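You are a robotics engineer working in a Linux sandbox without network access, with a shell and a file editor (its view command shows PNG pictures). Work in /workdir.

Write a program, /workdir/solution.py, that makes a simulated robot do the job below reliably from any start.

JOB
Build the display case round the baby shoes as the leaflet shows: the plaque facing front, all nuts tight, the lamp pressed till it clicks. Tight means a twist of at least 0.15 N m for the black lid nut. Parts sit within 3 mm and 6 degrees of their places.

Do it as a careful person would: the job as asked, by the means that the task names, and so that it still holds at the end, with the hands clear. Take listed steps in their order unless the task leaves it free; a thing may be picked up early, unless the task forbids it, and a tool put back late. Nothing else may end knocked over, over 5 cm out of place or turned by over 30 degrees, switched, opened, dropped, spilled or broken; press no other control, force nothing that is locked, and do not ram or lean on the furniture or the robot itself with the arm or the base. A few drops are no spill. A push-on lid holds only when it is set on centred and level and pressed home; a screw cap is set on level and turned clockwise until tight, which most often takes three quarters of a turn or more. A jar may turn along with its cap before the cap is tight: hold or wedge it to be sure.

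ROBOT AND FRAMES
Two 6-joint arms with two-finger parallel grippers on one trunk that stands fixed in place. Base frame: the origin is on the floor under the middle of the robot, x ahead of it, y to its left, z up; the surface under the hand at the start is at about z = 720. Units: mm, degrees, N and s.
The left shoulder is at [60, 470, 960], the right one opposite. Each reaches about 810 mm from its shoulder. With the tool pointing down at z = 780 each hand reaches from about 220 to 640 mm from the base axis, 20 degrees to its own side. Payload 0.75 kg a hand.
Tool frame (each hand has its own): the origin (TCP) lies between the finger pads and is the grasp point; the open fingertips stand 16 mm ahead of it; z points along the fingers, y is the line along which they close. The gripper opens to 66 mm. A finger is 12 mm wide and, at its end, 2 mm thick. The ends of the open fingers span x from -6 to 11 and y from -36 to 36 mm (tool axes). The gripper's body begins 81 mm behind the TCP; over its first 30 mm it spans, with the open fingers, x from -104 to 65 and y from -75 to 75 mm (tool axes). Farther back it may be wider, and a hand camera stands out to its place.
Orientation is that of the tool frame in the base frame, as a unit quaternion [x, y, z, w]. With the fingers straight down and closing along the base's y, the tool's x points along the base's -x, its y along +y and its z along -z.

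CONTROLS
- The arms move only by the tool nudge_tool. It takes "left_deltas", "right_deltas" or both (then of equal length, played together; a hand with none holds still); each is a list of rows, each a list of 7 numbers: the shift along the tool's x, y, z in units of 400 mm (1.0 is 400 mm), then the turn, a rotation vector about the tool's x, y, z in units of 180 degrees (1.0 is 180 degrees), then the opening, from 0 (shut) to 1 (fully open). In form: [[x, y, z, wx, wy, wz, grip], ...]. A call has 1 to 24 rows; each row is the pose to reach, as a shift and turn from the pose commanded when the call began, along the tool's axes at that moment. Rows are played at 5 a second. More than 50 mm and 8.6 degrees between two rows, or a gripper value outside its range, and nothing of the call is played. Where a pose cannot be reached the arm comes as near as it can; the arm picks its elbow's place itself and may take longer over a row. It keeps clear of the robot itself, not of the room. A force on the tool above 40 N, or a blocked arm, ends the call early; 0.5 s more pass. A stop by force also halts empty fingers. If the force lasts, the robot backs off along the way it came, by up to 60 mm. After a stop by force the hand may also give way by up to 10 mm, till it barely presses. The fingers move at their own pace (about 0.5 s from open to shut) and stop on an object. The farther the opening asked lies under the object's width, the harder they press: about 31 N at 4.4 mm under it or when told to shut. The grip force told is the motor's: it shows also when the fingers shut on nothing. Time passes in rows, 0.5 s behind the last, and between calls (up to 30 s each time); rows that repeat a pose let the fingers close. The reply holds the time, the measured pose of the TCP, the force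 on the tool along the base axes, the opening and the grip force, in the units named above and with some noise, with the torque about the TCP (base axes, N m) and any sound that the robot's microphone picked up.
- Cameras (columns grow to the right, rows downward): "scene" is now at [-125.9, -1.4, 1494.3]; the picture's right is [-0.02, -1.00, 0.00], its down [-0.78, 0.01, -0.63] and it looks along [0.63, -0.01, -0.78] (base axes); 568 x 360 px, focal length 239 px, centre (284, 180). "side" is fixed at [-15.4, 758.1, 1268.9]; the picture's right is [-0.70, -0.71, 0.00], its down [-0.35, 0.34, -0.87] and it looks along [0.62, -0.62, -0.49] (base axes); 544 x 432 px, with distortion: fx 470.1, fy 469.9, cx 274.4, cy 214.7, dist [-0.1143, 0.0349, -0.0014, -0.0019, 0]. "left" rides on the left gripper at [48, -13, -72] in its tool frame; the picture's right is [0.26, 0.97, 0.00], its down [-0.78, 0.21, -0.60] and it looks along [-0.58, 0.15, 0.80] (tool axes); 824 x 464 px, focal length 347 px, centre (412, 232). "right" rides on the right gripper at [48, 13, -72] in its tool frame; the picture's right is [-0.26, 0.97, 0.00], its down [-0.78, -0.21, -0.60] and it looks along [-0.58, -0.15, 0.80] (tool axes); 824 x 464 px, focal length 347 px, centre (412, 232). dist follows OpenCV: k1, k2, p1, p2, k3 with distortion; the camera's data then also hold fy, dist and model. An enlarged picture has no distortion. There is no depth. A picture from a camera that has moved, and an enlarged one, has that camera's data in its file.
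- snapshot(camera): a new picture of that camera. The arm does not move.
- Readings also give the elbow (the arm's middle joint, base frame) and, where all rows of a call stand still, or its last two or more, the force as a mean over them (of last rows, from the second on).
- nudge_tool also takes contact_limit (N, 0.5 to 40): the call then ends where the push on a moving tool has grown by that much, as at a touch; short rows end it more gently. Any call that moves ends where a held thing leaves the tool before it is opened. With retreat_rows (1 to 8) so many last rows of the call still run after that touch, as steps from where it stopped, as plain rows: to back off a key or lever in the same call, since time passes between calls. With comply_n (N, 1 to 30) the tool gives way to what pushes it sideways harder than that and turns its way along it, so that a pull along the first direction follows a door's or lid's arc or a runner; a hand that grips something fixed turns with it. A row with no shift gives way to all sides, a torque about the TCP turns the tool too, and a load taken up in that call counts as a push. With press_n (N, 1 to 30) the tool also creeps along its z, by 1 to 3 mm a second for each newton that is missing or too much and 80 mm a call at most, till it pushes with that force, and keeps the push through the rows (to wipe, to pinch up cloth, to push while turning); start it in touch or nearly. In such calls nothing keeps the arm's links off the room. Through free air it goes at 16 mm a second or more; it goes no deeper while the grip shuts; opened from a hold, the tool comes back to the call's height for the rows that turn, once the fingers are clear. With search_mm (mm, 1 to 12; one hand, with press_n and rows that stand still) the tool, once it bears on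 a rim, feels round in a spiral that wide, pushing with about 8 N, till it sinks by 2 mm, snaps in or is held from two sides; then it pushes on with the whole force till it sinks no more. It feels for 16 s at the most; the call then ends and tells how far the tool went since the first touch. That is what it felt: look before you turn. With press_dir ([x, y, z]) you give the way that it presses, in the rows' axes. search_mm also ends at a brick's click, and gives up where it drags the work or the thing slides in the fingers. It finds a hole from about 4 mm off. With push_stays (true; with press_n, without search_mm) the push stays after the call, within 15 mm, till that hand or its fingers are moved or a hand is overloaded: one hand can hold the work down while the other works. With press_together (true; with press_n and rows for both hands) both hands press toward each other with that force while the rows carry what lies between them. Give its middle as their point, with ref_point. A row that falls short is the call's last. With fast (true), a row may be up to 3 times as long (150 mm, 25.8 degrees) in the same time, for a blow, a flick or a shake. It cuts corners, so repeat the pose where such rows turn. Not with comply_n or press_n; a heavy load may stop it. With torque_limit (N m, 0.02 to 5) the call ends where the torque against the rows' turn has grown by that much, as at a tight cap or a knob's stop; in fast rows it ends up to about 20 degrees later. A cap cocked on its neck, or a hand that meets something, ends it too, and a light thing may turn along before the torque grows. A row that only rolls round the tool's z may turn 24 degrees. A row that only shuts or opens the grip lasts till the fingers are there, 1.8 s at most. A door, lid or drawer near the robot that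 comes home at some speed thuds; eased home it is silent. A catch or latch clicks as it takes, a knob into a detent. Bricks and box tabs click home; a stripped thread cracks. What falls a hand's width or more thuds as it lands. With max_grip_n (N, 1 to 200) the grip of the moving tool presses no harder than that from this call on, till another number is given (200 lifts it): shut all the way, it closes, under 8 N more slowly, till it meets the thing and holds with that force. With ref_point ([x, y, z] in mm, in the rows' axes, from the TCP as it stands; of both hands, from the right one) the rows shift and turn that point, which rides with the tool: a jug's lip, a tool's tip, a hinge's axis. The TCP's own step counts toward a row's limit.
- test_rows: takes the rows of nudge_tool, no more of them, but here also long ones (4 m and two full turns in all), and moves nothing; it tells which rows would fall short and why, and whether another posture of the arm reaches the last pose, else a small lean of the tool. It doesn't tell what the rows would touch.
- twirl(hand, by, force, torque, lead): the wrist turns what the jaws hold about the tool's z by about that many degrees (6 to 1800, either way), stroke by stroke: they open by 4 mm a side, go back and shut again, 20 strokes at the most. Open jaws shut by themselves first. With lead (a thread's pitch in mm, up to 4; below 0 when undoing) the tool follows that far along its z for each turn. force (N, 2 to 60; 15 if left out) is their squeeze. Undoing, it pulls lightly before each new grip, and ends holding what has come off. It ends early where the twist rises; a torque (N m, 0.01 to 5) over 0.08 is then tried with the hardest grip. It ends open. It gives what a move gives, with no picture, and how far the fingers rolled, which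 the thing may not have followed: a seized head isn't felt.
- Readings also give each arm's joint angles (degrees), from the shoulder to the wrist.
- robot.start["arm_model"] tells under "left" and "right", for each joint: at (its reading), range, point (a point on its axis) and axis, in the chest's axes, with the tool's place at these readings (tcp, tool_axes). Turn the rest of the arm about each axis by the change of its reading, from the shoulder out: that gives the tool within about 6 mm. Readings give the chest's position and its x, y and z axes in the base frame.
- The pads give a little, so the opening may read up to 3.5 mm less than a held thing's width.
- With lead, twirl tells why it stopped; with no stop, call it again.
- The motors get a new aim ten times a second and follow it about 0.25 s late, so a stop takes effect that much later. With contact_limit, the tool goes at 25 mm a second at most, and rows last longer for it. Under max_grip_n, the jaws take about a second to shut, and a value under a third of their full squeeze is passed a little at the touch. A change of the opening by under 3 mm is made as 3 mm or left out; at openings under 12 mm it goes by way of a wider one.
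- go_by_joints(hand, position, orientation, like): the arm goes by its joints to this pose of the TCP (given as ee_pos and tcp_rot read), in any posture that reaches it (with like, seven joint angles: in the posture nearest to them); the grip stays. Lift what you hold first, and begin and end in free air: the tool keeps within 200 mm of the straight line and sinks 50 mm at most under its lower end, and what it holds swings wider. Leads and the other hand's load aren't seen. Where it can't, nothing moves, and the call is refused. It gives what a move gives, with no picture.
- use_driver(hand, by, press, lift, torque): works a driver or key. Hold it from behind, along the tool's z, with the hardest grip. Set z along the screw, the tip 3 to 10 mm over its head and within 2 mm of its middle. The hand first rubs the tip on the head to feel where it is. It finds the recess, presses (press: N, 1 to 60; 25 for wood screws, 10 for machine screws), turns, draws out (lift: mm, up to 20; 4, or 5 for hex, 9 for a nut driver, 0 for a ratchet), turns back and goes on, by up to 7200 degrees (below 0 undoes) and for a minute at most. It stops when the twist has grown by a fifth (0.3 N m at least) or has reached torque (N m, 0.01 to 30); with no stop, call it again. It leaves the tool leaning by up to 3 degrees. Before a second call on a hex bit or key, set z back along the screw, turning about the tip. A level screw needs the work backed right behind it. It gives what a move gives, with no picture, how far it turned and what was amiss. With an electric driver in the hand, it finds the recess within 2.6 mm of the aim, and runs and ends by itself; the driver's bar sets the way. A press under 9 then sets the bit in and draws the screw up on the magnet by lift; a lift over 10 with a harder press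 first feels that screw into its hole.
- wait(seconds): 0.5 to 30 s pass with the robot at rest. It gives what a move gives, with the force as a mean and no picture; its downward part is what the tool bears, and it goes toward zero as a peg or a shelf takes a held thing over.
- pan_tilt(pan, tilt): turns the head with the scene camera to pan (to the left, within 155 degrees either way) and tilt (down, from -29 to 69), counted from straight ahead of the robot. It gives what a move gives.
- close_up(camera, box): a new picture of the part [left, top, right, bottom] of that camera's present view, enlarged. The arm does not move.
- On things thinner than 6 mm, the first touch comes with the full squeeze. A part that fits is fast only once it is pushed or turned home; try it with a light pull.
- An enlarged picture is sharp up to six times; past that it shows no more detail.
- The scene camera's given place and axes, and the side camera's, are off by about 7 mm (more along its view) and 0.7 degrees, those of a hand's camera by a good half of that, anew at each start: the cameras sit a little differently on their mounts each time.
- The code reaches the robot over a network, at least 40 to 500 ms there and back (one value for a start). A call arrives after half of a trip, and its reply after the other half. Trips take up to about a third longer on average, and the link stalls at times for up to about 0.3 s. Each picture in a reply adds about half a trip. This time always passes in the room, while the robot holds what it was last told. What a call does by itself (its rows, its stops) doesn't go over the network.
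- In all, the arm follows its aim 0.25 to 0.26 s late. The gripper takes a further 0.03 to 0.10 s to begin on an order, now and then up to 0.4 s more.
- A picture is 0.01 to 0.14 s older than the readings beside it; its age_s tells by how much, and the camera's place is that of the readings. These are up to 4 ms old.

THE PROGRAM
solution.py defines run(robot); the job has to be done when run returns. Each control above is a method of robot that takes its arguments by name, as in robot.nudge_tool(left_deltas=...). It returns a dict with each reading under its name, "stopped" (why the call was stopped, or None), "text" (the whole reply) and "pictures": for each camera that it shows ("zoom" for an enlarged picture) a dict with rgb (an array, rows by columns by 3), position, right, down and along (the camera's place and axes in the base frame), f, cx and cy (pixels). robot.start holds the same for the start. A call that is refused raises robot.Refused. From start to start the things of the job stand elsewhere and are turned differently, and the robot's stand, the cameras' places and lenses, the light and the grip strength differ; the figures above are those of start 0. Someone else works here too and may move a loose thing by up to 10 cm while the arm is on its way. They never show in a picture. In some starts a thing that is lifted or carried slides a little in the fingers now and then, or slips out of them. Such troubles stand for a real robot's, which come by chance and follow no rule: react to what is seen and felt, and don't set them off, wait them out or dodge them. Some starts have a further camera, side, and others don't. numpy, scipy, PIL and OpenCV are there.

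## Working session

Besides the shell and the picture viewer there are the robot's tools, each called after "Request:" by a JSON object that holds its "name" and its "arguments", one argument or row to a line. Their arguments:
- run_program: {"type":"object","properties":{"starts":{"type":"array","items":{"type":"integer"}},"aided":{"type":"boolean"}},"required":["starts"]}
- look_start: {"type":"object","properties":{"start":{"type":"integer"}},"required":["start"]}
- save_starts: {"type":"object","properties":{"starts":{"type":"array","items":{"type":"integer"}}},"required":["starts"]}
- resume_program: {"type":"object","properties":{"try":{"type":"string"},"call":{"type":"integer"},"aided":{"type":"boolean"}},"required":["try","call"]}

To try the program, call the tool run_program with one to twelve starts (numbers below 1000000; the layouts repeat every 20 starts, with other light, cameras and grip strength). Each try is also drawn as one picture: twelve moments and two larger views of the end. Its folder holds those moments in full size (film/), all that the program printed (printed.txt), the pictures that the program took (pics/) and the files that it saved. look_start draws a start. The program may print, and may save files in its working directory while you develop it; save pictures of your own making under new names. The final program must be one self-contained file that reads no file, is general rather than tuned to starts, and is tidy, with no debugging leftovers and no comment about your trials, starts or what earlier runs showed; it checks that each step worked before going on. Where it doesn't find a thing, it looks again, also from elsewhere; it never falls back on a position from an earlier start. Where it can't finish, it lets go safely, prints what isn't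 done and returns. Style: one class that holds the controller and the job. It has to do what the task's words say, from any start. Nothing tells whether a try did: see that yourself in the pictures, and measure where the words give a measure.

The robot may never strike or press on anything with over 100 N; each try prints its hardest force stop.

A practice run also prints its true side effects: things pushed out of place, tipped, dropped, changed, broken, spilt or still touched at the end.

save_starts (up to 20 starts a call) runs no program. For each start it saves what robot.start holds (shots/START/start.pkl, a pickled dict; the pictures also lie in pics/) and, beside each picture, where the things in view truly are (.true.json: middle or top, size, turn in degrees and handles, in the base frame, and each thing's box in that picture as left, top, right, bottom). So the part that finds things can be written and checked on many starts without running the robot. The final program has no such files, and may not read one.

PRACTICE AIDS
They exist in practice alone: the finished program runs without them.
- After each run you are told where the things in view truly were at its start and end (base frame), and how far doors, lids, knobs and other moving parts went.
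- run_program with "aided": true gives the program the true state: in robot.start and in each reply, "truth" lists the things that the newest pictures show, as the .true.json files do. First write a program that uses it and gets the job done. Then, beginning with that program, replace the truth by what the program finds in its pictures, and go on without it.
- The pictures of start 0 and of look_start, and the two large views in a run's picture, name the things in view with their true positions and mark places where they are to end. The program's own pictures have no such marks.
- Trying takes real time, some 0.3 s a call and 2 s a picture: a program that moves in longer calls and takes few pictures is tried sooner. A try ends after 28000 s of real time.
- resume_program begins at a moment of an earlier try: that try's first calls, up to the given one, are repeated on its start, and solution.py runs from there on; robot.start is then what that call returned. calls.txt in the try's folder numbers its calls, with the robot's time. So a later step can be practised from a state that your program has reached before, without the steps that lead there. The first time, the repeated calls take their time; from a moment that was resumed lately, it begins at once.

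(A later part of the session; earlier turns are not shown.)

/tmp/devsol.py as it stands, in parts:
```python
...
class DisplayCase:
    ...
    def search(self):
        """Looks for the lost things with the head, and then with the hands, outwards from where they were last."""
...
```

```bash
cd /workdir && python3 - <<'E'
import re,glob,collections,numpy as np
T=collections.defaultdict(list)
for d in sorted(glob.glob('runs/032_*')):
    L=open(d+'/log.txt').read().splitlines(); row=''; pend=False
    for l in L:
        if 'TURN' in l: print(row); row=d[-3:]+' '+l.split('TURN')[1].split('rows')[0].strip()+': '
        if '  stroke' in l:
            m=re.search(r'stroke (\S+) (\S+) z',l); t=re.findall(r'\[([^\]]*)\]',l)[-1].replace(',',' ').split()
            if float(m[2])>1300: row+=f"{'STOP' if 'stopped' in l else t[2]}"; pend=True
        if 'EXP' in l:
            m=re.search(r'EXP (\S+) twist (\S+) before \S+ grip \S+ (\S+)',l); row+=f"{m[1]}:{'STOP' if 'stopped' in l else m[2]}"; pend=True
            T[m[1]].append(1.0 if 'stopped' in l else 0 if 'lim' in m[1] else float(m[2])); T['grip'].append(float(m[3]))
        if 'TRUTH' in l and pend: row+='@'+re.search(r"'yaw': (\S+)\.0",l)[1]+' '; pend=False
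    print(row)
for k,v in T.items(): print(k,len(v),np.mean(v).round(2),np.min(v),np.median(v))
E
grep -nE "SETBACK|PLAN|CALL" runs/032_start362/log.txt | head -20 | cut -c1-200; grep -nE "SETBACK|TURN|CALL" runs/032_start336/log.txt | cut -c1-300
```

```text
327 right tilt -0.0: STOP@174 0.24@167 0.34@159 same:0.35@159 a2:0.27@159 a5:0.32@159 a9:0.4@159 deep:0.4@156 high:0.4@155 x+:0.4@155 x-:0.45@155 long:0.48@155 lim.3:STOP@155 same:0.38@154 lim.2:STOP@154 same:0.42@154 
327 left tilt -0.0: STOP@155 0.36@155 0.37@155 same:0.36@155 a2:0.54@155 a5:0.18@155 a9:0.26@155 deep:0.24@155 high:0.2@155 x+:0.21@155 x-:0.24@155 long:0.33@155 lim.3:STOP@155 same:0.31@155 lim.2:STOP@156 same:0.26@156 
327 left tilt -0.0: STOP@-165 0.54@-174 0.42@-174 same:0.5@-175 a2:0.4@-176 a5:0.48@-177 a9:0.22@-177 deep:0.41@-177 high:0.42@-177 x+:0.4@-177 x-:0.44@-178 long:0.19@-178 lim.3:STOP@-178 same:0.38@-178 lim.2:STOP@-178 same:0.35@-178 

334 right tilt -0.0: STOP@-90 0.33@-90 0.31@-90 same:0.31@-90 a2:0.3@-90 a5:0.33@-90 a9:0.15@-90 deep:0.31@-90 high:0.26@-90 x+:0.28@-90 x-:0.12@-90 long:0.16@-90 lim.3:0.28@-90 same:0.26@-90 lim.2:STOP@-90 same:0.29@-90 
334 left tilt -25.0: STOP@40 0.35@39 0.29@37 same:0.34@37 a2:0.21@37 a5:0.29@37 a9:0.47@36 deep:0.27@29 high:0.3@29 x+:0.33@29 x-:0.33@29 long:0.09@29 lim.3:0.26@29 same:0.31@29 lim.2:STOP@29 same:0.26@28 
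334 left tilt -0.0: STOP@-159 0.14@-159 0.11@-159 STOP@-159 0.09@-159 STOP@-159 0.12@-159 STOP@-159 0.19@-159 0.14@-160 0.11@-160 STOP@-162 0.19@-162 0.16@-162 0.16@-162 0.19@-162 0.18@-163 same:0.18@-163 a2:0.37@-163 a5:0.11@-163 a9:0.27@-167 deep:0.22@-167 high:0.22@-167 x+:0.18@-167 x-:0.17@-167 long:0.26@-168 lim.3:0.32@-168 same:0.25@-168 lim.2:STOP@-168 same:0.21@-168 

336 right tilt -0.0: STOP@-90 0.37@-90 0.36@-90 same:0.26@-90 a2:0.32@-90 a5:0.36@-90 a9:0.19@-90 deep:0.32@-90 high:0.23@-90 x+:0.23@-90 x-:0.27@-90 long:0.17@-90 lim.3:0.37@-90 same:0.24@-90 lim.2:STOP@-90 same:0.23@-90 
336 right tilt -30.0: STOP@21 0.47@19 0.38@19 same:0.37@19 a2:0.29@18 a5:0.36@18 a9:0.19@17 deep:0.41@17 high:0.27@17 x+:0.39@17 x-:0.28@17 long:0.14@17 lim.3:0.31@16 same:0.31@16 lim.2:0.3@16 same:0.27@15 
336 left tilt -0.0: STOP@-122 0.15@-123 0.16@-124 0.18@-125 0.2@-126 
336 left tilt -0.0: STOP@-130 0.23@-130 0.27@-131 same:0.25@-131 a2:0.34@-131 a5:0.27@-132 a9:0.29@-132 deep:0.27@-132 high:0.26@-132 x+:0.27@-132 x-:0.26@-133 long:0.31@-133 lim.3:0.26@-133 same:0.31@-133 lim.2:STOP@-134 same:0.26@-134 

358 right tilt -25.0: STOP@-118 0.27@-119 0.3@-119 same:0.27@-119 a2:0.04@-119 a5:0.27@-120 a9:0.35@-120 deep:0.34@-121 high:0.26@-121 x+:0.28@-121 x-:0.28@-121 long:0.36@-121 lim.3:0.14@-122 same:0.34@-122 lim.2:STOP@-122 same:0.33@-122 
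358 left tilt -0.0: STOP@-122 0.39@-122 0.38@-122 same:0.29@-122 a2:0.22@-122 a5:0.31@-122 a9:0.42@-122 deep:0.33@-121 high:0.32@-121 x+:0.38@-121 x-:0.38@-121 long:0.39@-121 lim.3:0.21@-121 same:0.37@-121 lim.2:STOP@-121 same:0.4@-121 
358 left tilt -0.0: STOP@-40 0.25@-45 0.28@-45 same:0.27@-46 a2:0.15@-46 a5:0.31@-46 a9:0.37@-46 deep:0.29@-46 high:0.21@-46 x+:0.33@-47 x-:0.29@-47 long:0.31@-47 lim.3:0.13@-47 same:0.31@-47 lim.2:STOP@-48 same:0.32@-48 

362 left tilt -30.0: STOP@-90 0.3@-90 0.28@-90 same:0.29@-90 a2:0.17@-90 a5:0.24@-90 a9:0.29@-90 deep:0.28@-90 high:0.31@-90 x+:0.31@-90 x-:0.3@-90 long:0.36@-90 lim.3:0.18@-90 same:0.31@-90 lim.2:0.18@-90 same:0.32@-90 
362 left tilt -0.0: 0.33@-128 0.21@-128 0.18@-128 same:0.16@-128 a2:0.37@-129 a5:0.16@-129 a9:0.21@-130 deep:0.23@-130 high:0.16@-130 x+:0.17@-130 x-:0.21@-130 long:0.26@-131 lim.3:0.39@-131 same:0.23@-131 lim.2:0.31@-131 same:0.25@-132 
362 left tilt -0.0: STOP@-133 0.34@-133 0.33@-133 same:0.32@-134 a2:0.31@-137 a5:0.26@-137 a9:0.14@-137 deep:0.26@-137 high:0.17@-137 x+:0.17@-137 x-:0.23@-138 long:0.17@-138 lim.3:0.32@-138 same:0.19@-139 lim.2:STOP@-138 same:0.15@-139 
same 45 0.3 0.15 0.31
grip 195 26.57 21.1 25.6
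a2 15 0.29 0.04 0.3
a5 15 0.28 0.11 0.29
a9 15 0.28 0.14 0.27
deep 15 0.31 0.22 0.29
high 15 0.27 0.16 0.26
x+ 15 0.29 0.17 0.28
x- 15 0.28 0.12 0.28
long 15 0.27 0.09 0.26
lim.3 15 0.2 0.0 0.0
lim.2 15 0.8 0.0 1.0
36:[30 t58] PLAN post [  70.  -105.    -5.2] left tilt -20.0 hold [ 0.   0.  56.9] cost 1.11  
71:[68 t106] PLAN post [ 70.  105.   -5.2] left tilt -5.0 hold [ 0.   0.  55.5] cost 0.35  
108:[109 t161] PLAN post [ -70.  -105.    -5.2] left tilt -20.0 hold [ 0.   0.  56.9] cost 0.93  
142:[153 t214] PLAN post [-70.  105.   -5.2] left tilt -35.0 hold [ 0.   0.  57.8] cost 2.65  
189:[192 t267] PLAN lid [ 0.   0.  76.5] left tilt 0.0 hold [ 0.   0.  12.5] cost 0.06  
361:[385 t465] SETBACK the lid does not go in
472:[582 t662] PLAN lid [ 0.   0.  76.5] left tilt 0.0 hold [ 0.   0.  12.5] cost 0.1  
505:[608 t691] PLAN nut [  70.  -105.    81.5] left tilt -15.0 hold [0. 0. 9.] cost 2.72  
615:[699 t874]    CALL nudge_tool {'max_grip_n': 200, 'torque_limit': 0.2} stopped stopped in row 12 (left hand): the torque grew by the amount asked; the commanded pose is now the measured one stoppe
734:[800 t999] PLAN nut [ 70.  105.   81.5] left tilt -5.0 hold [0. 0. 8.] cost 2.13  
910:[970 t1287] PLAN nut [-70.  105.   81.5] left tilt -5.0 hold [0. 0. 8.] cost 2.13  
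989:[1048 t1453]    CALL nudge_tool {'max_grip_n': 200, 'torque_limit': 0.2} stopped stopped in row 18 (left hand): the torque grew by the amount asked; the commanded pose is now the measured one stop
1089:[1135 t1562]    CALL nudge_tool {'max_grip_n': 200, 'torque_limit': 0.2} stopped stopped in row 3 (left hand): the torque grew by the amount asked; the commanded pose is now the measured one stop
241:[235 t367] TURN right tilt -0.0 rows 20
317:[289 t530]    CALL nudge_tool {'max_grip_n': 200, 'torque_limit': 0.2} stopped stopped in row 17 (right hand): the torque grew by the amount asked; the commanded pose is now the measured one stopped in row 17 (right hand): the torque grew by the amount asked; the commanded pose is now the measur
448:[380 t660]    CALL nudge_tool {'max_grip_n': 200, 'torque_limit': 0.2} stopped stopped in row 6 (right hand): the torque grew by the amount asked; the commanded pose is now the measured one stopped in row 6 (right hand): the torque grew by the amount asked; the commanded pose is now the measured
503:[423 t719] TURN right tilt -30.0 rows 17
580:[490 t887]    CALL nudge_tool {'max_grip_n': 200, 'torque_limit': 0.2} stopped stopped in row 8 (right hand): the torque grew by the amount asked; the commanded pose is now the measured one stopped in row 8 (right hand): the torque grew by the amount asked; the commanded pose is now the measured
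738:[615 t1065] TURN left tilt -0.0 rows 20
803:[673 t1220]    CALL nudge_tool {'max_grip_n': 200, 'torque_limit': 0.2} stopped stopped in row 16 (left hand): the torque grew by the amount asked; the commanded pose is now the measured one stopped in row 16 (left hand): the torque grew by the amount asked; the commanded pose is now the measure
849:[707 t1270]    CALL nudge_tool {} stopped None right hand out of reach, approached as far as the arm can: row 13 (row 13: the arm would meet the other arm; short by 9.0 mm and 2.0 degrees)
850:[707 t1270] SETBACK the right arm was stopped on its way: out of reach
854:[714 t1283] TURN left tilt -0.0 rows 20
865:[722 t1298]    CALL nudge_tool {'max_grip_n': 200, 'torque_limit': 0.2} stopped stopped in row 7 (left hand): the torque grew by the amount asked; the commanded pose is now the measured one stopped in row 7 (left hand): the torque grew by the amount asked; the commanded pose is now the measured 
980:[815 t1430]    CALL nudge_tool {'max_grip_n': 200, 'torque_limit': 0.2} stopped stopped in row 3 (left hand): the torque grew by the amount asked; the commanded pose is now the measured one stopped in row 3 (left hand): the torque grew by the amount asked; the commanded pose is now the measured 
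```

```bash
cd /workdir && sed -n 189,505p runs/032_start362/log.txt | cut -c1-200 | awk 'NR<=75'
```

```text
[192 t267] PLAN lid [ 0.   0.  76.5] left tilt 0.0 hold [ 0.   0.  12.5] cost 0.06  
[194 t271]      see left base NO m0.29 n13 [ 0.1 -0.5  0.6 -0.1  0.   0. ] sd [1.4 0.8 0.9 0.2 0.2 0.2]
[194 t271]      see left lid ok m0.67 n259 [ 0.2  0.4  1.   0.8 -1.2  0.1] sd [0.  0.  0.1 0.  0.1 0.1]
[196 t273]      see left lid ok m0.56 n288 [ 0.5 -0.1 -0.3 -0.1 -0.2  0. ] sd [0.  0.  0.1 0.  0.1 0. ]
[199 t277]   closed off [ 0.4  0.2  0.4 -0.1 -0.  -0.1] gap 47.3 force 23.8 [0. 0. 0.]
[201 t279]      see left lid ok m0.62 n246 [ 0.2 -0.3  0.6 -0.1  0.6  0.7] sd [0.1 0.  0.1 0.  0.1 0.1]
[203 t283]      see scene base ok m0.80 n193 [ 0.4  0.1 -0.8 -0.  -0.   0. ] sd [0.3 0.1 0.5 0.1 0.1 0.1]
[203 t283]      see scene lid ok m0.40 n198 [-2.1 -0.9 -0.1 -0.7 -1.9 -0.3] sd [0.4 0.1 0.4 0.1 0.1 0.1]
[204 t283]      see left base ok m0.71 n132 [-1.6  0.2 -0.1 -0.   0.1 -0.3] sd [0.1 0.1 0.1 0.1 0.1 0. ]
[204 t283]      see left post ok m0.90 n28 [-0.1 -0.  -0.2 -0.   0.   0. ] sd [0.5 0.5 0.7 0.2 0.2 0.3]
[204 t283]      see left post ok m0.87 n152 [-0.3 -0.6 -0.8  0.1  0.1 -0.2] sd [0.4 0.3 0.4 0.2 0.2 0.2]
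[204 t283]      see left post ok m0.76 n115 [ 0.2 -0.5  0.7  0.7 -0.6 -0.2] sd [0.1 0.5 0.5 0.2 0.1 0.2]
[204 t283]      see left lid ok m0.54 n246 [ 0.5  0.  -1.3  0.4 -0.2  0.3] sd [0.  0.  0.1 0.  0.1 0.1]
[206 t286]      see scene base ok m0.81 n199 [ 0.6  0.1 -1.  -0.  -0.   0. ] sd [0.3 0.1 0.5 0.1 0.1 0.1]
[206 t286]      see scene lid ok m0.43 n204 [ 1.5  0.9 -2.  -0.  -0.2 -0.2] sd [0.3 0.1 0.4 0.1 0.1 0.1]
[207 t286]      see left base ok m0.67 n138 [ 0.3  0.6 -0.1  0.1 -0.1 -0.2] sd [0.1 0.1 0.1 0.1 0.1 0. ]
[207 t286]      see left post ok m0.87 n18 [ 0.2 -0.   0.1  0.1  0.1  0. ] sd [0.5 0.5 0.7 0.2 0.2 0.3]
[207 t286]      see left post ok m0.85 n159 [-0.5 -0.7 -0.6  0.2  0.  -0.1] sd [0.3 0.3 0.4 0.2 0.2 0.2]
[207 t286]      see left post ok m0.73 n102 [ 0.2 -0.1  0.5  0.2 -0.3 -0.1] sd [0.1 0.5 0.6 0.2 0.1 0.2]
[207 t286]      see left lid ok m0.54 n247 [ 0.  -0.1 -0.4  0.   0.2  0. ] sd [0.  0.  0.1 0.  0.1 0.1]
[210 t290]   hop 0 aim [0. 0.] landed [-0.1 -0.1  3.2  0.5 -0.1  3.  -0.1  0.3  2.6  0.5  0.3  2.4] F [-3.6, 3.7, 3.3] grip [ 0.5  0.   1.7  0.1 -1.3 -0.7]
[213 t293]   hop 1 aim [ 0.2 -0. ] landed [ 0.7 -0.2  3.   0.2 -0.2  3.5  0.7 -0.5  2.9  0.2 -0.5  3.4] F [-1.7, 1.7, 5.6] grip [ 0.5  0.   1.7  0.1 -1.3 -0.7]
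[216 t296]   hop 2 aim [-0.2  0.1] landed [ 0.2 -0.   3.5  0.3 -0.   2.6  0.2  0.   3.1  0.3  0.   2.2] F [-4.1, 4.6, 4.9] grip [ 0.5  0.   1.7  0.1 -1.3 -0.7]
[220 t300]      see scene base ok m0.80 n199 [ 0.6  0.  -0.9 -0.   0.   0.1] sd [0.3 0.1 0.5 0.1 0.1 0.1]
[220 t300]      see scene lid ok m0.46 n199 [ 1.  -0.  -0.5 -0.6 -1.2 -0.4] sd [0.4 0.1 0.5 0.1 0.1 0.1]
[221 t300]      see left base ok m0.68 n143 [ 0.2  0.  -0.3 -0.  -0.  -0.3] sd [0.1 0.1 0.1 0.1 0.1 0. ]
[221 t300]      see left post ok m0.90 n20 [ 0.2 -0.1  0.1  0.   0.   0. ] sd [0.5 0.5 0.6 0.2 0.2 0.3]
[221 t300]      see left post ok m0.85 n161 [-0.5 -0.6 -0.8  0.1  0.   0. ] sd [0.3 0.3 0.3 0.1 0.2 0.2]
[221 t300]      see left post ok m0.72 n85 [ 0.2  0.3  1.1  0.1 -0.1  0.1] sd [0.1 0.5 0.7 0.3 0.1 0.2]
[221 t300]      see left lid ok m0.54 n243 [-0.  -0.1 -0.3 -0.1  0.   0.1] sd [0.  0.  0.1 0.  0.1 0.1]
[221 t300]   hop 3 aim [-0.2  0.3] landed [-0.8  0.3  5.5  0.4  0.3  3.4 -0.8  1.1  3.   0.4  1.1  0.9] F [-1.1, 1.0, 5.3] grip [ 0.4  0.   1.8  0.1 -2.7 -0.4]
[224 t304]   hop 4 aim [0.1 0.5] landed [ 0.9  0.4  3.6  0.   0.4  3.3  0.9 -0.2  3.   0.  -0.2  2.7] F [-3.7, 3.3, 3.3] grip [ 0.4  0.   1.8  0.1 -2.7 -0.4]
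[227 t307]   hop 5 aim [-0.3  0.2] landed [ 0.5 -0.2  3.9 -0.8 -0.2  3.1  0.5 -1.1  3.2 -0.8 -1.1  2.3] F [-2.3, 0.9, 3.5] grip [ 0.4  0.   1.8  0.1 -2.7 -0.4]
[230 t310]   hop 6 aim [-0.6  0.1] landed [-0.2  0.1  3.5  0.2  0.1  3.5 -0.2  0.4  2.6  0.2  0.4  2.6] F [-0.1, 1.2, 6.5] grip [ 0.4  0.   1.8  0.1 -2.7 -0.4]
[234 t314]      see scene base ok m0.79 n199 [ 0.4  0.  -0.8  0.  -0.   0. ] sd [0.3 0.1 0.5 0.1 0.1 0.1]
[234 t314]      see scene lid ok m0.43 n201 [-0.2 -0.4  0.2 -0.2 -0.6 -0.4] sd [0.4 0.1 0.5 0.1 0.1 0.1]
[235 t314]      see left base ok m0.66 n143 [ 0.1  0.   0.1  0.  -0.  -0.3] sd [0.1 0.1 0.1 0.1 0.1 0. ]
[235 t314]      see left post ok m0.87 n21 [0.2 0.  0.2 0.  0.  0. ] sd [0.4 0.5 0.6 0.2 0.2 0.3]
[235 t314]      see left post ok m0.84 n164 [-0.5 -0.6 -0.8  0.1 -0.1 -0.1] sd [0.3 0.3 0.3 0.1 0.2 0.2]
[235 t314]      see left post ok m0.71 n86 [ 0.2  0.2  0.8  0.1 -0.1 -0.1] sd [0.1 0.5 0.7 0.3 0.1 0.2]
[235 t314]      see left lid ok m0.52 n242 [-0.2  0.  -0.1 -0.1  0.1 -0.3] sd [0.  0.  0.1 0.  0.1 0.1]
[235 t314]   hop 7 aim [-0.6  0.1] landed [-1.1 -0.8  5.   0.9 -0.8  3.7 -1.   0.5  2.9  0.9  0.5  1.6] F [-1.6, 1.3, 3.3] grip [ 0.4  0.   1.7  0.1 -3.2  0.1]
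[238 t318]   hop 8 aim [-0.2  0.6] landed [-0.3 -0.   3.5 -0.6 -0.   3.3 -0.3 -0.2  2.9 -0.6 -0.2  2.7] F [0.9, -1.6, 8.3] grip [ 0.4  0.   1.7  0.1 -3.2  0.1]
[241 t321]   hop 9 aim [-0.2  0.6] landed [-0.2  0.3  3.3 -0.9  0.3  3.3 -0.2 -0.2  3.  -0.9 -0.2  2.9] F [-1.3, -0.7, 4.4] grip [ 0.4  0.   1.7  0.1 -3.2  0.1]
[244 t325]   hop 10 aim [-0.  1.] landed [ 0.8 -0.4  3.7 -0.3 -0.4  3.1  0.8 -1.1  3.1 -0.3 -1.1  2.6] F [1.6, -1.2, 8.0] grip [ 0.4  0.   1.7  0.1 -3.2  0.1]
[248 t328]      see scene base ok m0.80 n199 [ 0.6  0.1 -0.9  0.  -0.   0. ] sd [0.3 0.1 0.5 0.1 0.1 0.1]
[248 t328]      see scene lid ok m0.43 n205 [-2.3 -0.6  2.7 -0.1 -0.1 -0.4] sd [0.4 0.1 0.5 0.1 0.1 0.1]
[249 t328]      see left base ok m0.66 n142 [-0.2 -0.2  0.1 -0.   0.  -0.1] sd [0.1 0.1 0.1 0.1 0.1 0. ]
[249 t328]      see left post ok m0.87 n14 [0.2 0.  0.3 0.  0.  0. ] sd [0.5 0.5 0.7 0.3 0.2 0.3]
[249 t328]      see left post ok m0.85 n157 [-0.4 -0.6 -0.8  0.1 -0.   0.1] sd [0.3 0.3 0.3 0.1 0.2 0.2]
[249 t328]      see left post ok m0.72 n84 [ 0.3  0.2  0.7  0.1 -0.1  0.1] sd [0.1 0.5 0.7 0.2 0.1 0.2]
[249 t328]      see left lid ok m0.52 n239 [-0.1 -0.   0.1 -0.1 -0.1  0.1] sd [0.  0.  0.1 0.  0.1 0.1]
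[249 t328]   hop 11 aim [-0.  1.] landed [-0.2  0.4  4.  -0.9  0.4  3.2 -0.2 -0.1  3.4 -0.9 -0.1  2.6] F [-1.6, 2.2, 6.2] grip [ 0.5  0.   1.5  0.1 -3.4  0.3]
[251 t330]      see scene base ok m0.82 n199 [ 0.5  0.1 -0.8 -0.  -0.   0.1] sd [0.3 0.1 0.5 0.1 0.1 0.1]
[251 t330]      see scene lid ok m0.45 n206 [ 1.3  0.5 -1.3 -0.1 -0.5 -0.3] sd [0.3 0.1 0.4 0.1 0.1 0.1]
[252 t330]      see left base ok m0.65 n138 [-0.1  0.3  0.4  0.  -0.1 -0.1] sd [0.1 0.1 0.1 0.1 0.1 0. ]
[252 t330]      see left post ok m0.89 n14 [ 0.3  0.1  0.4  0.  -0.   0. ] sd [0.5 0.5 0.7 0.2 0.2 0.3]
[252 t330]      see left post ok m0.85 n159 [-0.3 -0.7 -0.6  0.2 -0.  -0.1] sd [0.3 0.3 0.3 0.1 0.2 0.2]
[252 t330]      see left post ok m0.74 n96 [ 0.1  0.   0.1  0.1 -0.2 -0. ] sd [0.1 0.5 0.6 0.2 0.1 0.2]
[252 t330]      see left lid ok m0.52 n239 [-0.   0.  -0.   0.1  0.1 -0.2] sd [0.  0.  0.1 0.  0.1 0.1]
[255 t334]   hop 0 aim [0. 0.] landed [ 0.4 -0.3  5.   0.5 -0.3  4.4  0.4 -0.2  4.6  0.5 -0.2  4. ] F [-3.3, 1.7, 4.9] grip [ 0.5  0.   1.5  0.  -3.6  0.4]
[258 t338]   hop 1 aim [-0.2  0.1] landed [-0.7  0.6  4.2 -0.6  0.6  4.3 -0.7  0.6  4.3 -0.6  0.6  4.3] F [-5.8, 4.8, 2.6] grip [ 0.5  0.   1.5  0.  -3.6  0.4]
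[261 t341]   hop 2 aim [0. 0.] landed [0.3 0.4 4.7 0.3 0.4 4.6 0.3 0.4 4.6 0.3 0.4 4.5] F [-3.0, 2.9, 4.4] grip [ 0.5  0.   1.5  0.  -3.6  0.4]
[265 t344]      see scene base ok m0.80 n199 [ 0.7  0.1 -1.  -0.   0.   0. ] sd [0.3 0.1 0.5 0.1 0.1 0.1]
[265 t344]      see scene lid ok m0.45 n204 [ 0.7  0.  -0.1 -0.4 -1.  -0.6] sd [0.4 0.1 0.4 0.1 0.1 0.1]
[266 t344]      see left base ok m0.67 n140 [ 0.3  0.1 -0.  -0.  -0.1 -0.3] sd [0.1 0.1 0.1 0.1 0.1 0. ]
[266 t344]      see left post ok m0.91 n14 [ 0.1  0.1  0.2  0.1  0.  -0. ] sd [0.5 0.5 0.7 0.2 0.2 0.3]
[266 t344]      see left post ok m0.85 n156 [-0.5 -0.6 -0.9  0.1 -0.  -0. ] sd [0.3 0.3 0.3 0.1 0.2 0.2]
[266 t344]      see left post ok m0.74 n85 [ 0.1  0.1  0.4 -0.  -0.   0. ] sd [0.1 0.5 0.7 0.2 0.1 0.2]
[266 t344]      see left lid ok m0.51 n235 [ 0.1 -0.  -0.3  0.  -0.2  0. ] sd [0.  0.  0.1 0.  0.1 0.1]
[266 t344]   hop 3 aim [ 0.2 -0. ] landed [-0.7  0.1  6.3  0.3  0.1  5.2 -0.7  0.8  3.8  0.3  0.8  2.6] F [-0.7, 1.7, 5.9] grip [ 0.4  0.   1.5 -0.2 -4.7  0.9]
[269 t348]   hop 4 aim [ 0.5 -0. ] landed [ 0.8 -0.3  4.8 -0.6 -0.3  4.6  0.8 -1.3  4.4 -0.6 -1.3  4.2] F [1.7, -2.0, 8.6] grip [ 0.4  0.   1.5 -0.2 -4.7  0.9]
[272 t352]   hop 5 aim [0.1 0.2] landed [-2.3 -0.5  4.5 -1.9 -0.5  4.4 -2.3 -0.3  4.4 -1.9 -0.3  4.3] F [2.1, -1.6, 10.6] grip [ 0.4  0.   1.5 -0.2 -4.7  0.9]
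[275 t355]   hop 6 aim [0.1 0.2] landed [ 0.1  0.3  4.2 -0.4  0.3  4.7  0.1 -0.   4.3 -0.4 -0.1  4.7] F [1.0, 0.6, 7.7] grip [ 0.4  0.   1.5 -0.2 -4.7  0.9]
[279 t359]      see scene base ok m0.80 n198 [ 0.7  0.1 -1.  -0.  -0.   0.1] sd [0.3 0.1 0.5 0.1 0.1 0.1]
```

```bash
cd /workdir && sed -n 355,505p runs/032_start362/log.txt | grep -vE "see " | cut -c1-200 | awk 'NR<=8 || NR>44'
```

```text
[384 t463]   hop 11 aim [-1.  -0.5] landed [-0.8 -0.2  5.3 -0.2 -0.2  5.1 -0.8  0.2  4.2 -0.2  0.2  4. ] F [-1.8, 0.8, 8.7] grip [ 0.9 -0.   0.8 -0.5 -7.7  0.8]
[385 t465] SETBACK the lid does not go in
[395 t476]   hop 0 aim [0. 0.] landed [ 0.8  0.9  3.4 -0.4  0.9  4.2  0.8  0.1  3.6 -0.4  0.1  4.3] F [-5.4, 2.1, 7.3] grip [ 1.  -0.   0.6 -0.4 -7.2  0.9]
[398 t480]   hop 1 aim [-0.3 -0.1] landed [ 0.3 -0.4  4.3  0.9 -0.4  4.1  0.3 -0.   3.9  0.9 -0.   3.6] F [-3.3, 1.8, 7.6] grip [ 1.  -0.   0.6 -0.4 -7.2  0.9]
[401 t483]   hop 2 aim [-0.2  0.1] landed [-0.3  0.1  3.6 -0.2  0.1  4.2 -0.3  0.2  3.8 -0.2  0.2  4.4] F [-6.8, 1.2, 7.5] grip [ 1.  -0.   0.6 -0.4 -7.2  0.9]
[406 t486]   hop 3 aim [-0.2  0.1] landed [0.4 0.3 5.  1.2 0.3 6.1 0.4 0.9 2.5 1.2 0.9 3.6] F [-4.3, 1.7, 8.1] grip [ 0.9 -0.   0.7 -1.  -8.   1. ]
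[409 t490]   hop 4 aim [-0.1 -0.3] landed [ 2.1  0.2  4.5  1.5  0.2  5.5  2.1 -0.1  3.5  1.6 -0.2  4.5] F [-2.1, 1.2, 8.3] grip [ 0.9 -0.   0.7 -1.  -8.   1. ]
[412 t494]   hop 5 aim [-0.1 -0.3] landed [-0.1 -0.2  3.9 -0.2 -0.2  4.8 -0.1 -0.3  3.8 -0.2 -0.3  4.7] F [-6.8, 1.2, 8.4] grip [ 0.9 -0.   0.7 -1.  -8.   1. ]
[550 t632]   hop 6 aim [-0.5 -0.1] landed [ 1.1  0.1  5.3  0.7  0.1  5.4  1.1 -0.2  4.7  0.7 -0.2  4.9] F [-4.1, 0.9, 8.1] grip [  1.2  -0.1   0.   -3.3 -10.1   2.7]
[555 t635]   hop 7 aim [-0.5 -0.1] landed [ 1.  -1.1  6.2  2.4 -1.1  6.1  1.  -0.2  3.8  2.4 -0.2  3.7] F [-6.4, -0.4, 6.0] grip [  1.1  -0.1   0.1  -3.6 -10.5   3.1]
[558 t639]   hop 8 aim [-0.5 -0.1] landed [1.5 0.3 5.4 2.1 0.3 6.2 1.5 0.7 4.  2.1 0.7 4.9] F [-5.8, 0.6, 7.6] grip [  1.1  -0.1   0.1  -3.6 -10.5   3.1]
[561 t643]   hop 9 aim [-0.5 -0.1] landed [ 1.  -0.3  5.5  0.8 -0.3  6.1  1.  -0.4  4.5  0.8 -0.4  5.1] F [-6.5, -0.4, 9.0] grip [  1.1  -0.1   0.1  -3.6 -10.5   3.1]
[564 t646]   hop 10 aim [-0.5 -0.1] landed [ 0.5 -0.3  5.2  2.2 -0.3  6.   0.5  0.8  4.2  2.2  0.8  5. ] F [-3.7, -0.1, 8.5] grip [  1.1  -0.1   0.1  -3.6 -10.5   3.1]
[569 t650]   hop 11 aim [-0.5 -0.1] landed [-1.1  0.5  2.4 -1.1  0.5  6.7 -1.1  0.5  4.1 -1.1  0.5  8.4] F [-6.9, -0.2, 8.9] grip [ 1.3 -0.1  0.1 -3.7 -9.3  2.9]
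[571 t653]   lower -13.33 [ -0.7   0.7 -13.7   0.3   0.3  -0. ] F [-2.3, 0.2, -0.2]
[572 t655]   lower -26.67 [  1.8   0.3 -18.    0.2  -0.4   0.1] F [-7.0, 1.1, 14.4]
[575 t656]   lower -31.67 [  1.9  -0.  -18.    0.4  -0.1   0.1] F [-12.3, 1.9, 22.9]
[582 t662] PLAN lid [ 0.   0.  76.5] left tilt 0.0 hold [ 0.   0.  12.5] cost 0.1  
[589 t671]   closed off [ 1.1 -0.4 -0.2  0.1  0.4 -0.2] gap 46.4 force 24.1 [0. 0. 0.]
[600 t684]   hop 0 aim [0. 0.] landed [ 0.4 -0.4  3.4  0.3 -0.4  2.3  0.4 -0.4  2.7  0.3 -0.4  1.6] F [0.8, -1.6, 0.5] grip [ 1.2 -0.  -0.2  0.2  0.3  0.1]
[601 t685]   lower 5.5 [ 0.3 -0.3  6.9 -0.2 -0.2 -0. ] F [0.9, -0.6, -0.4]
[602 t686]   lower -2.5 [ 0.3 -0.2 -0.2 -0.3 -0.1 -0.1] F [0.8, -0.2, 2.1]
[602 t686] seated [ 0.3 -0.2 -0.2 -0.3 -0.1 -0.1]
[608 t691] released [ 0.   0.1  0.   0.  -0.1 -0.2]
[608 t691] PLAN nut [  70.  -105.    81.5] left tilt -15.0 hold [0. 0. 9.] cost 2.72  
```

```bash
cd /workdir && ls src dev && wc -l src/*.py
```

```text
dev:
ck.py
ctl.py
end027.txt
end031.txt
ends.py
fake.py
hops.py
lean.py
lean2.py
log.py
mv.py
ovs.py
ovw.py
r1.py
r2.py
r3.py
r4.py
r5.py
replay.py
sheet.py
showfit.py
stiff.py
strip.py
strokes.py
sub.py
test_fall.py
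test_letter.py
test_plan.py
test_survey.py
test_survey2.py
thr.py
tol.py
track.py

src:
a_geom.py
b_edges.py
c_arm.py
d_views.py
e_parts.py
f_filter.py
g_motion.py
h_plan.py
i_skills.py
z_run.txt
   140 src/a_geom.py
   210 src/b_edges.py
    78 src/c_arm.py
   113 src/d_views.py
   198 src/e_parts.py
   385 src/f_filter.py
   171 src/g_motion.py
   220 src/h_plan.py
   500 src/i_skills.py
  2015 total
```

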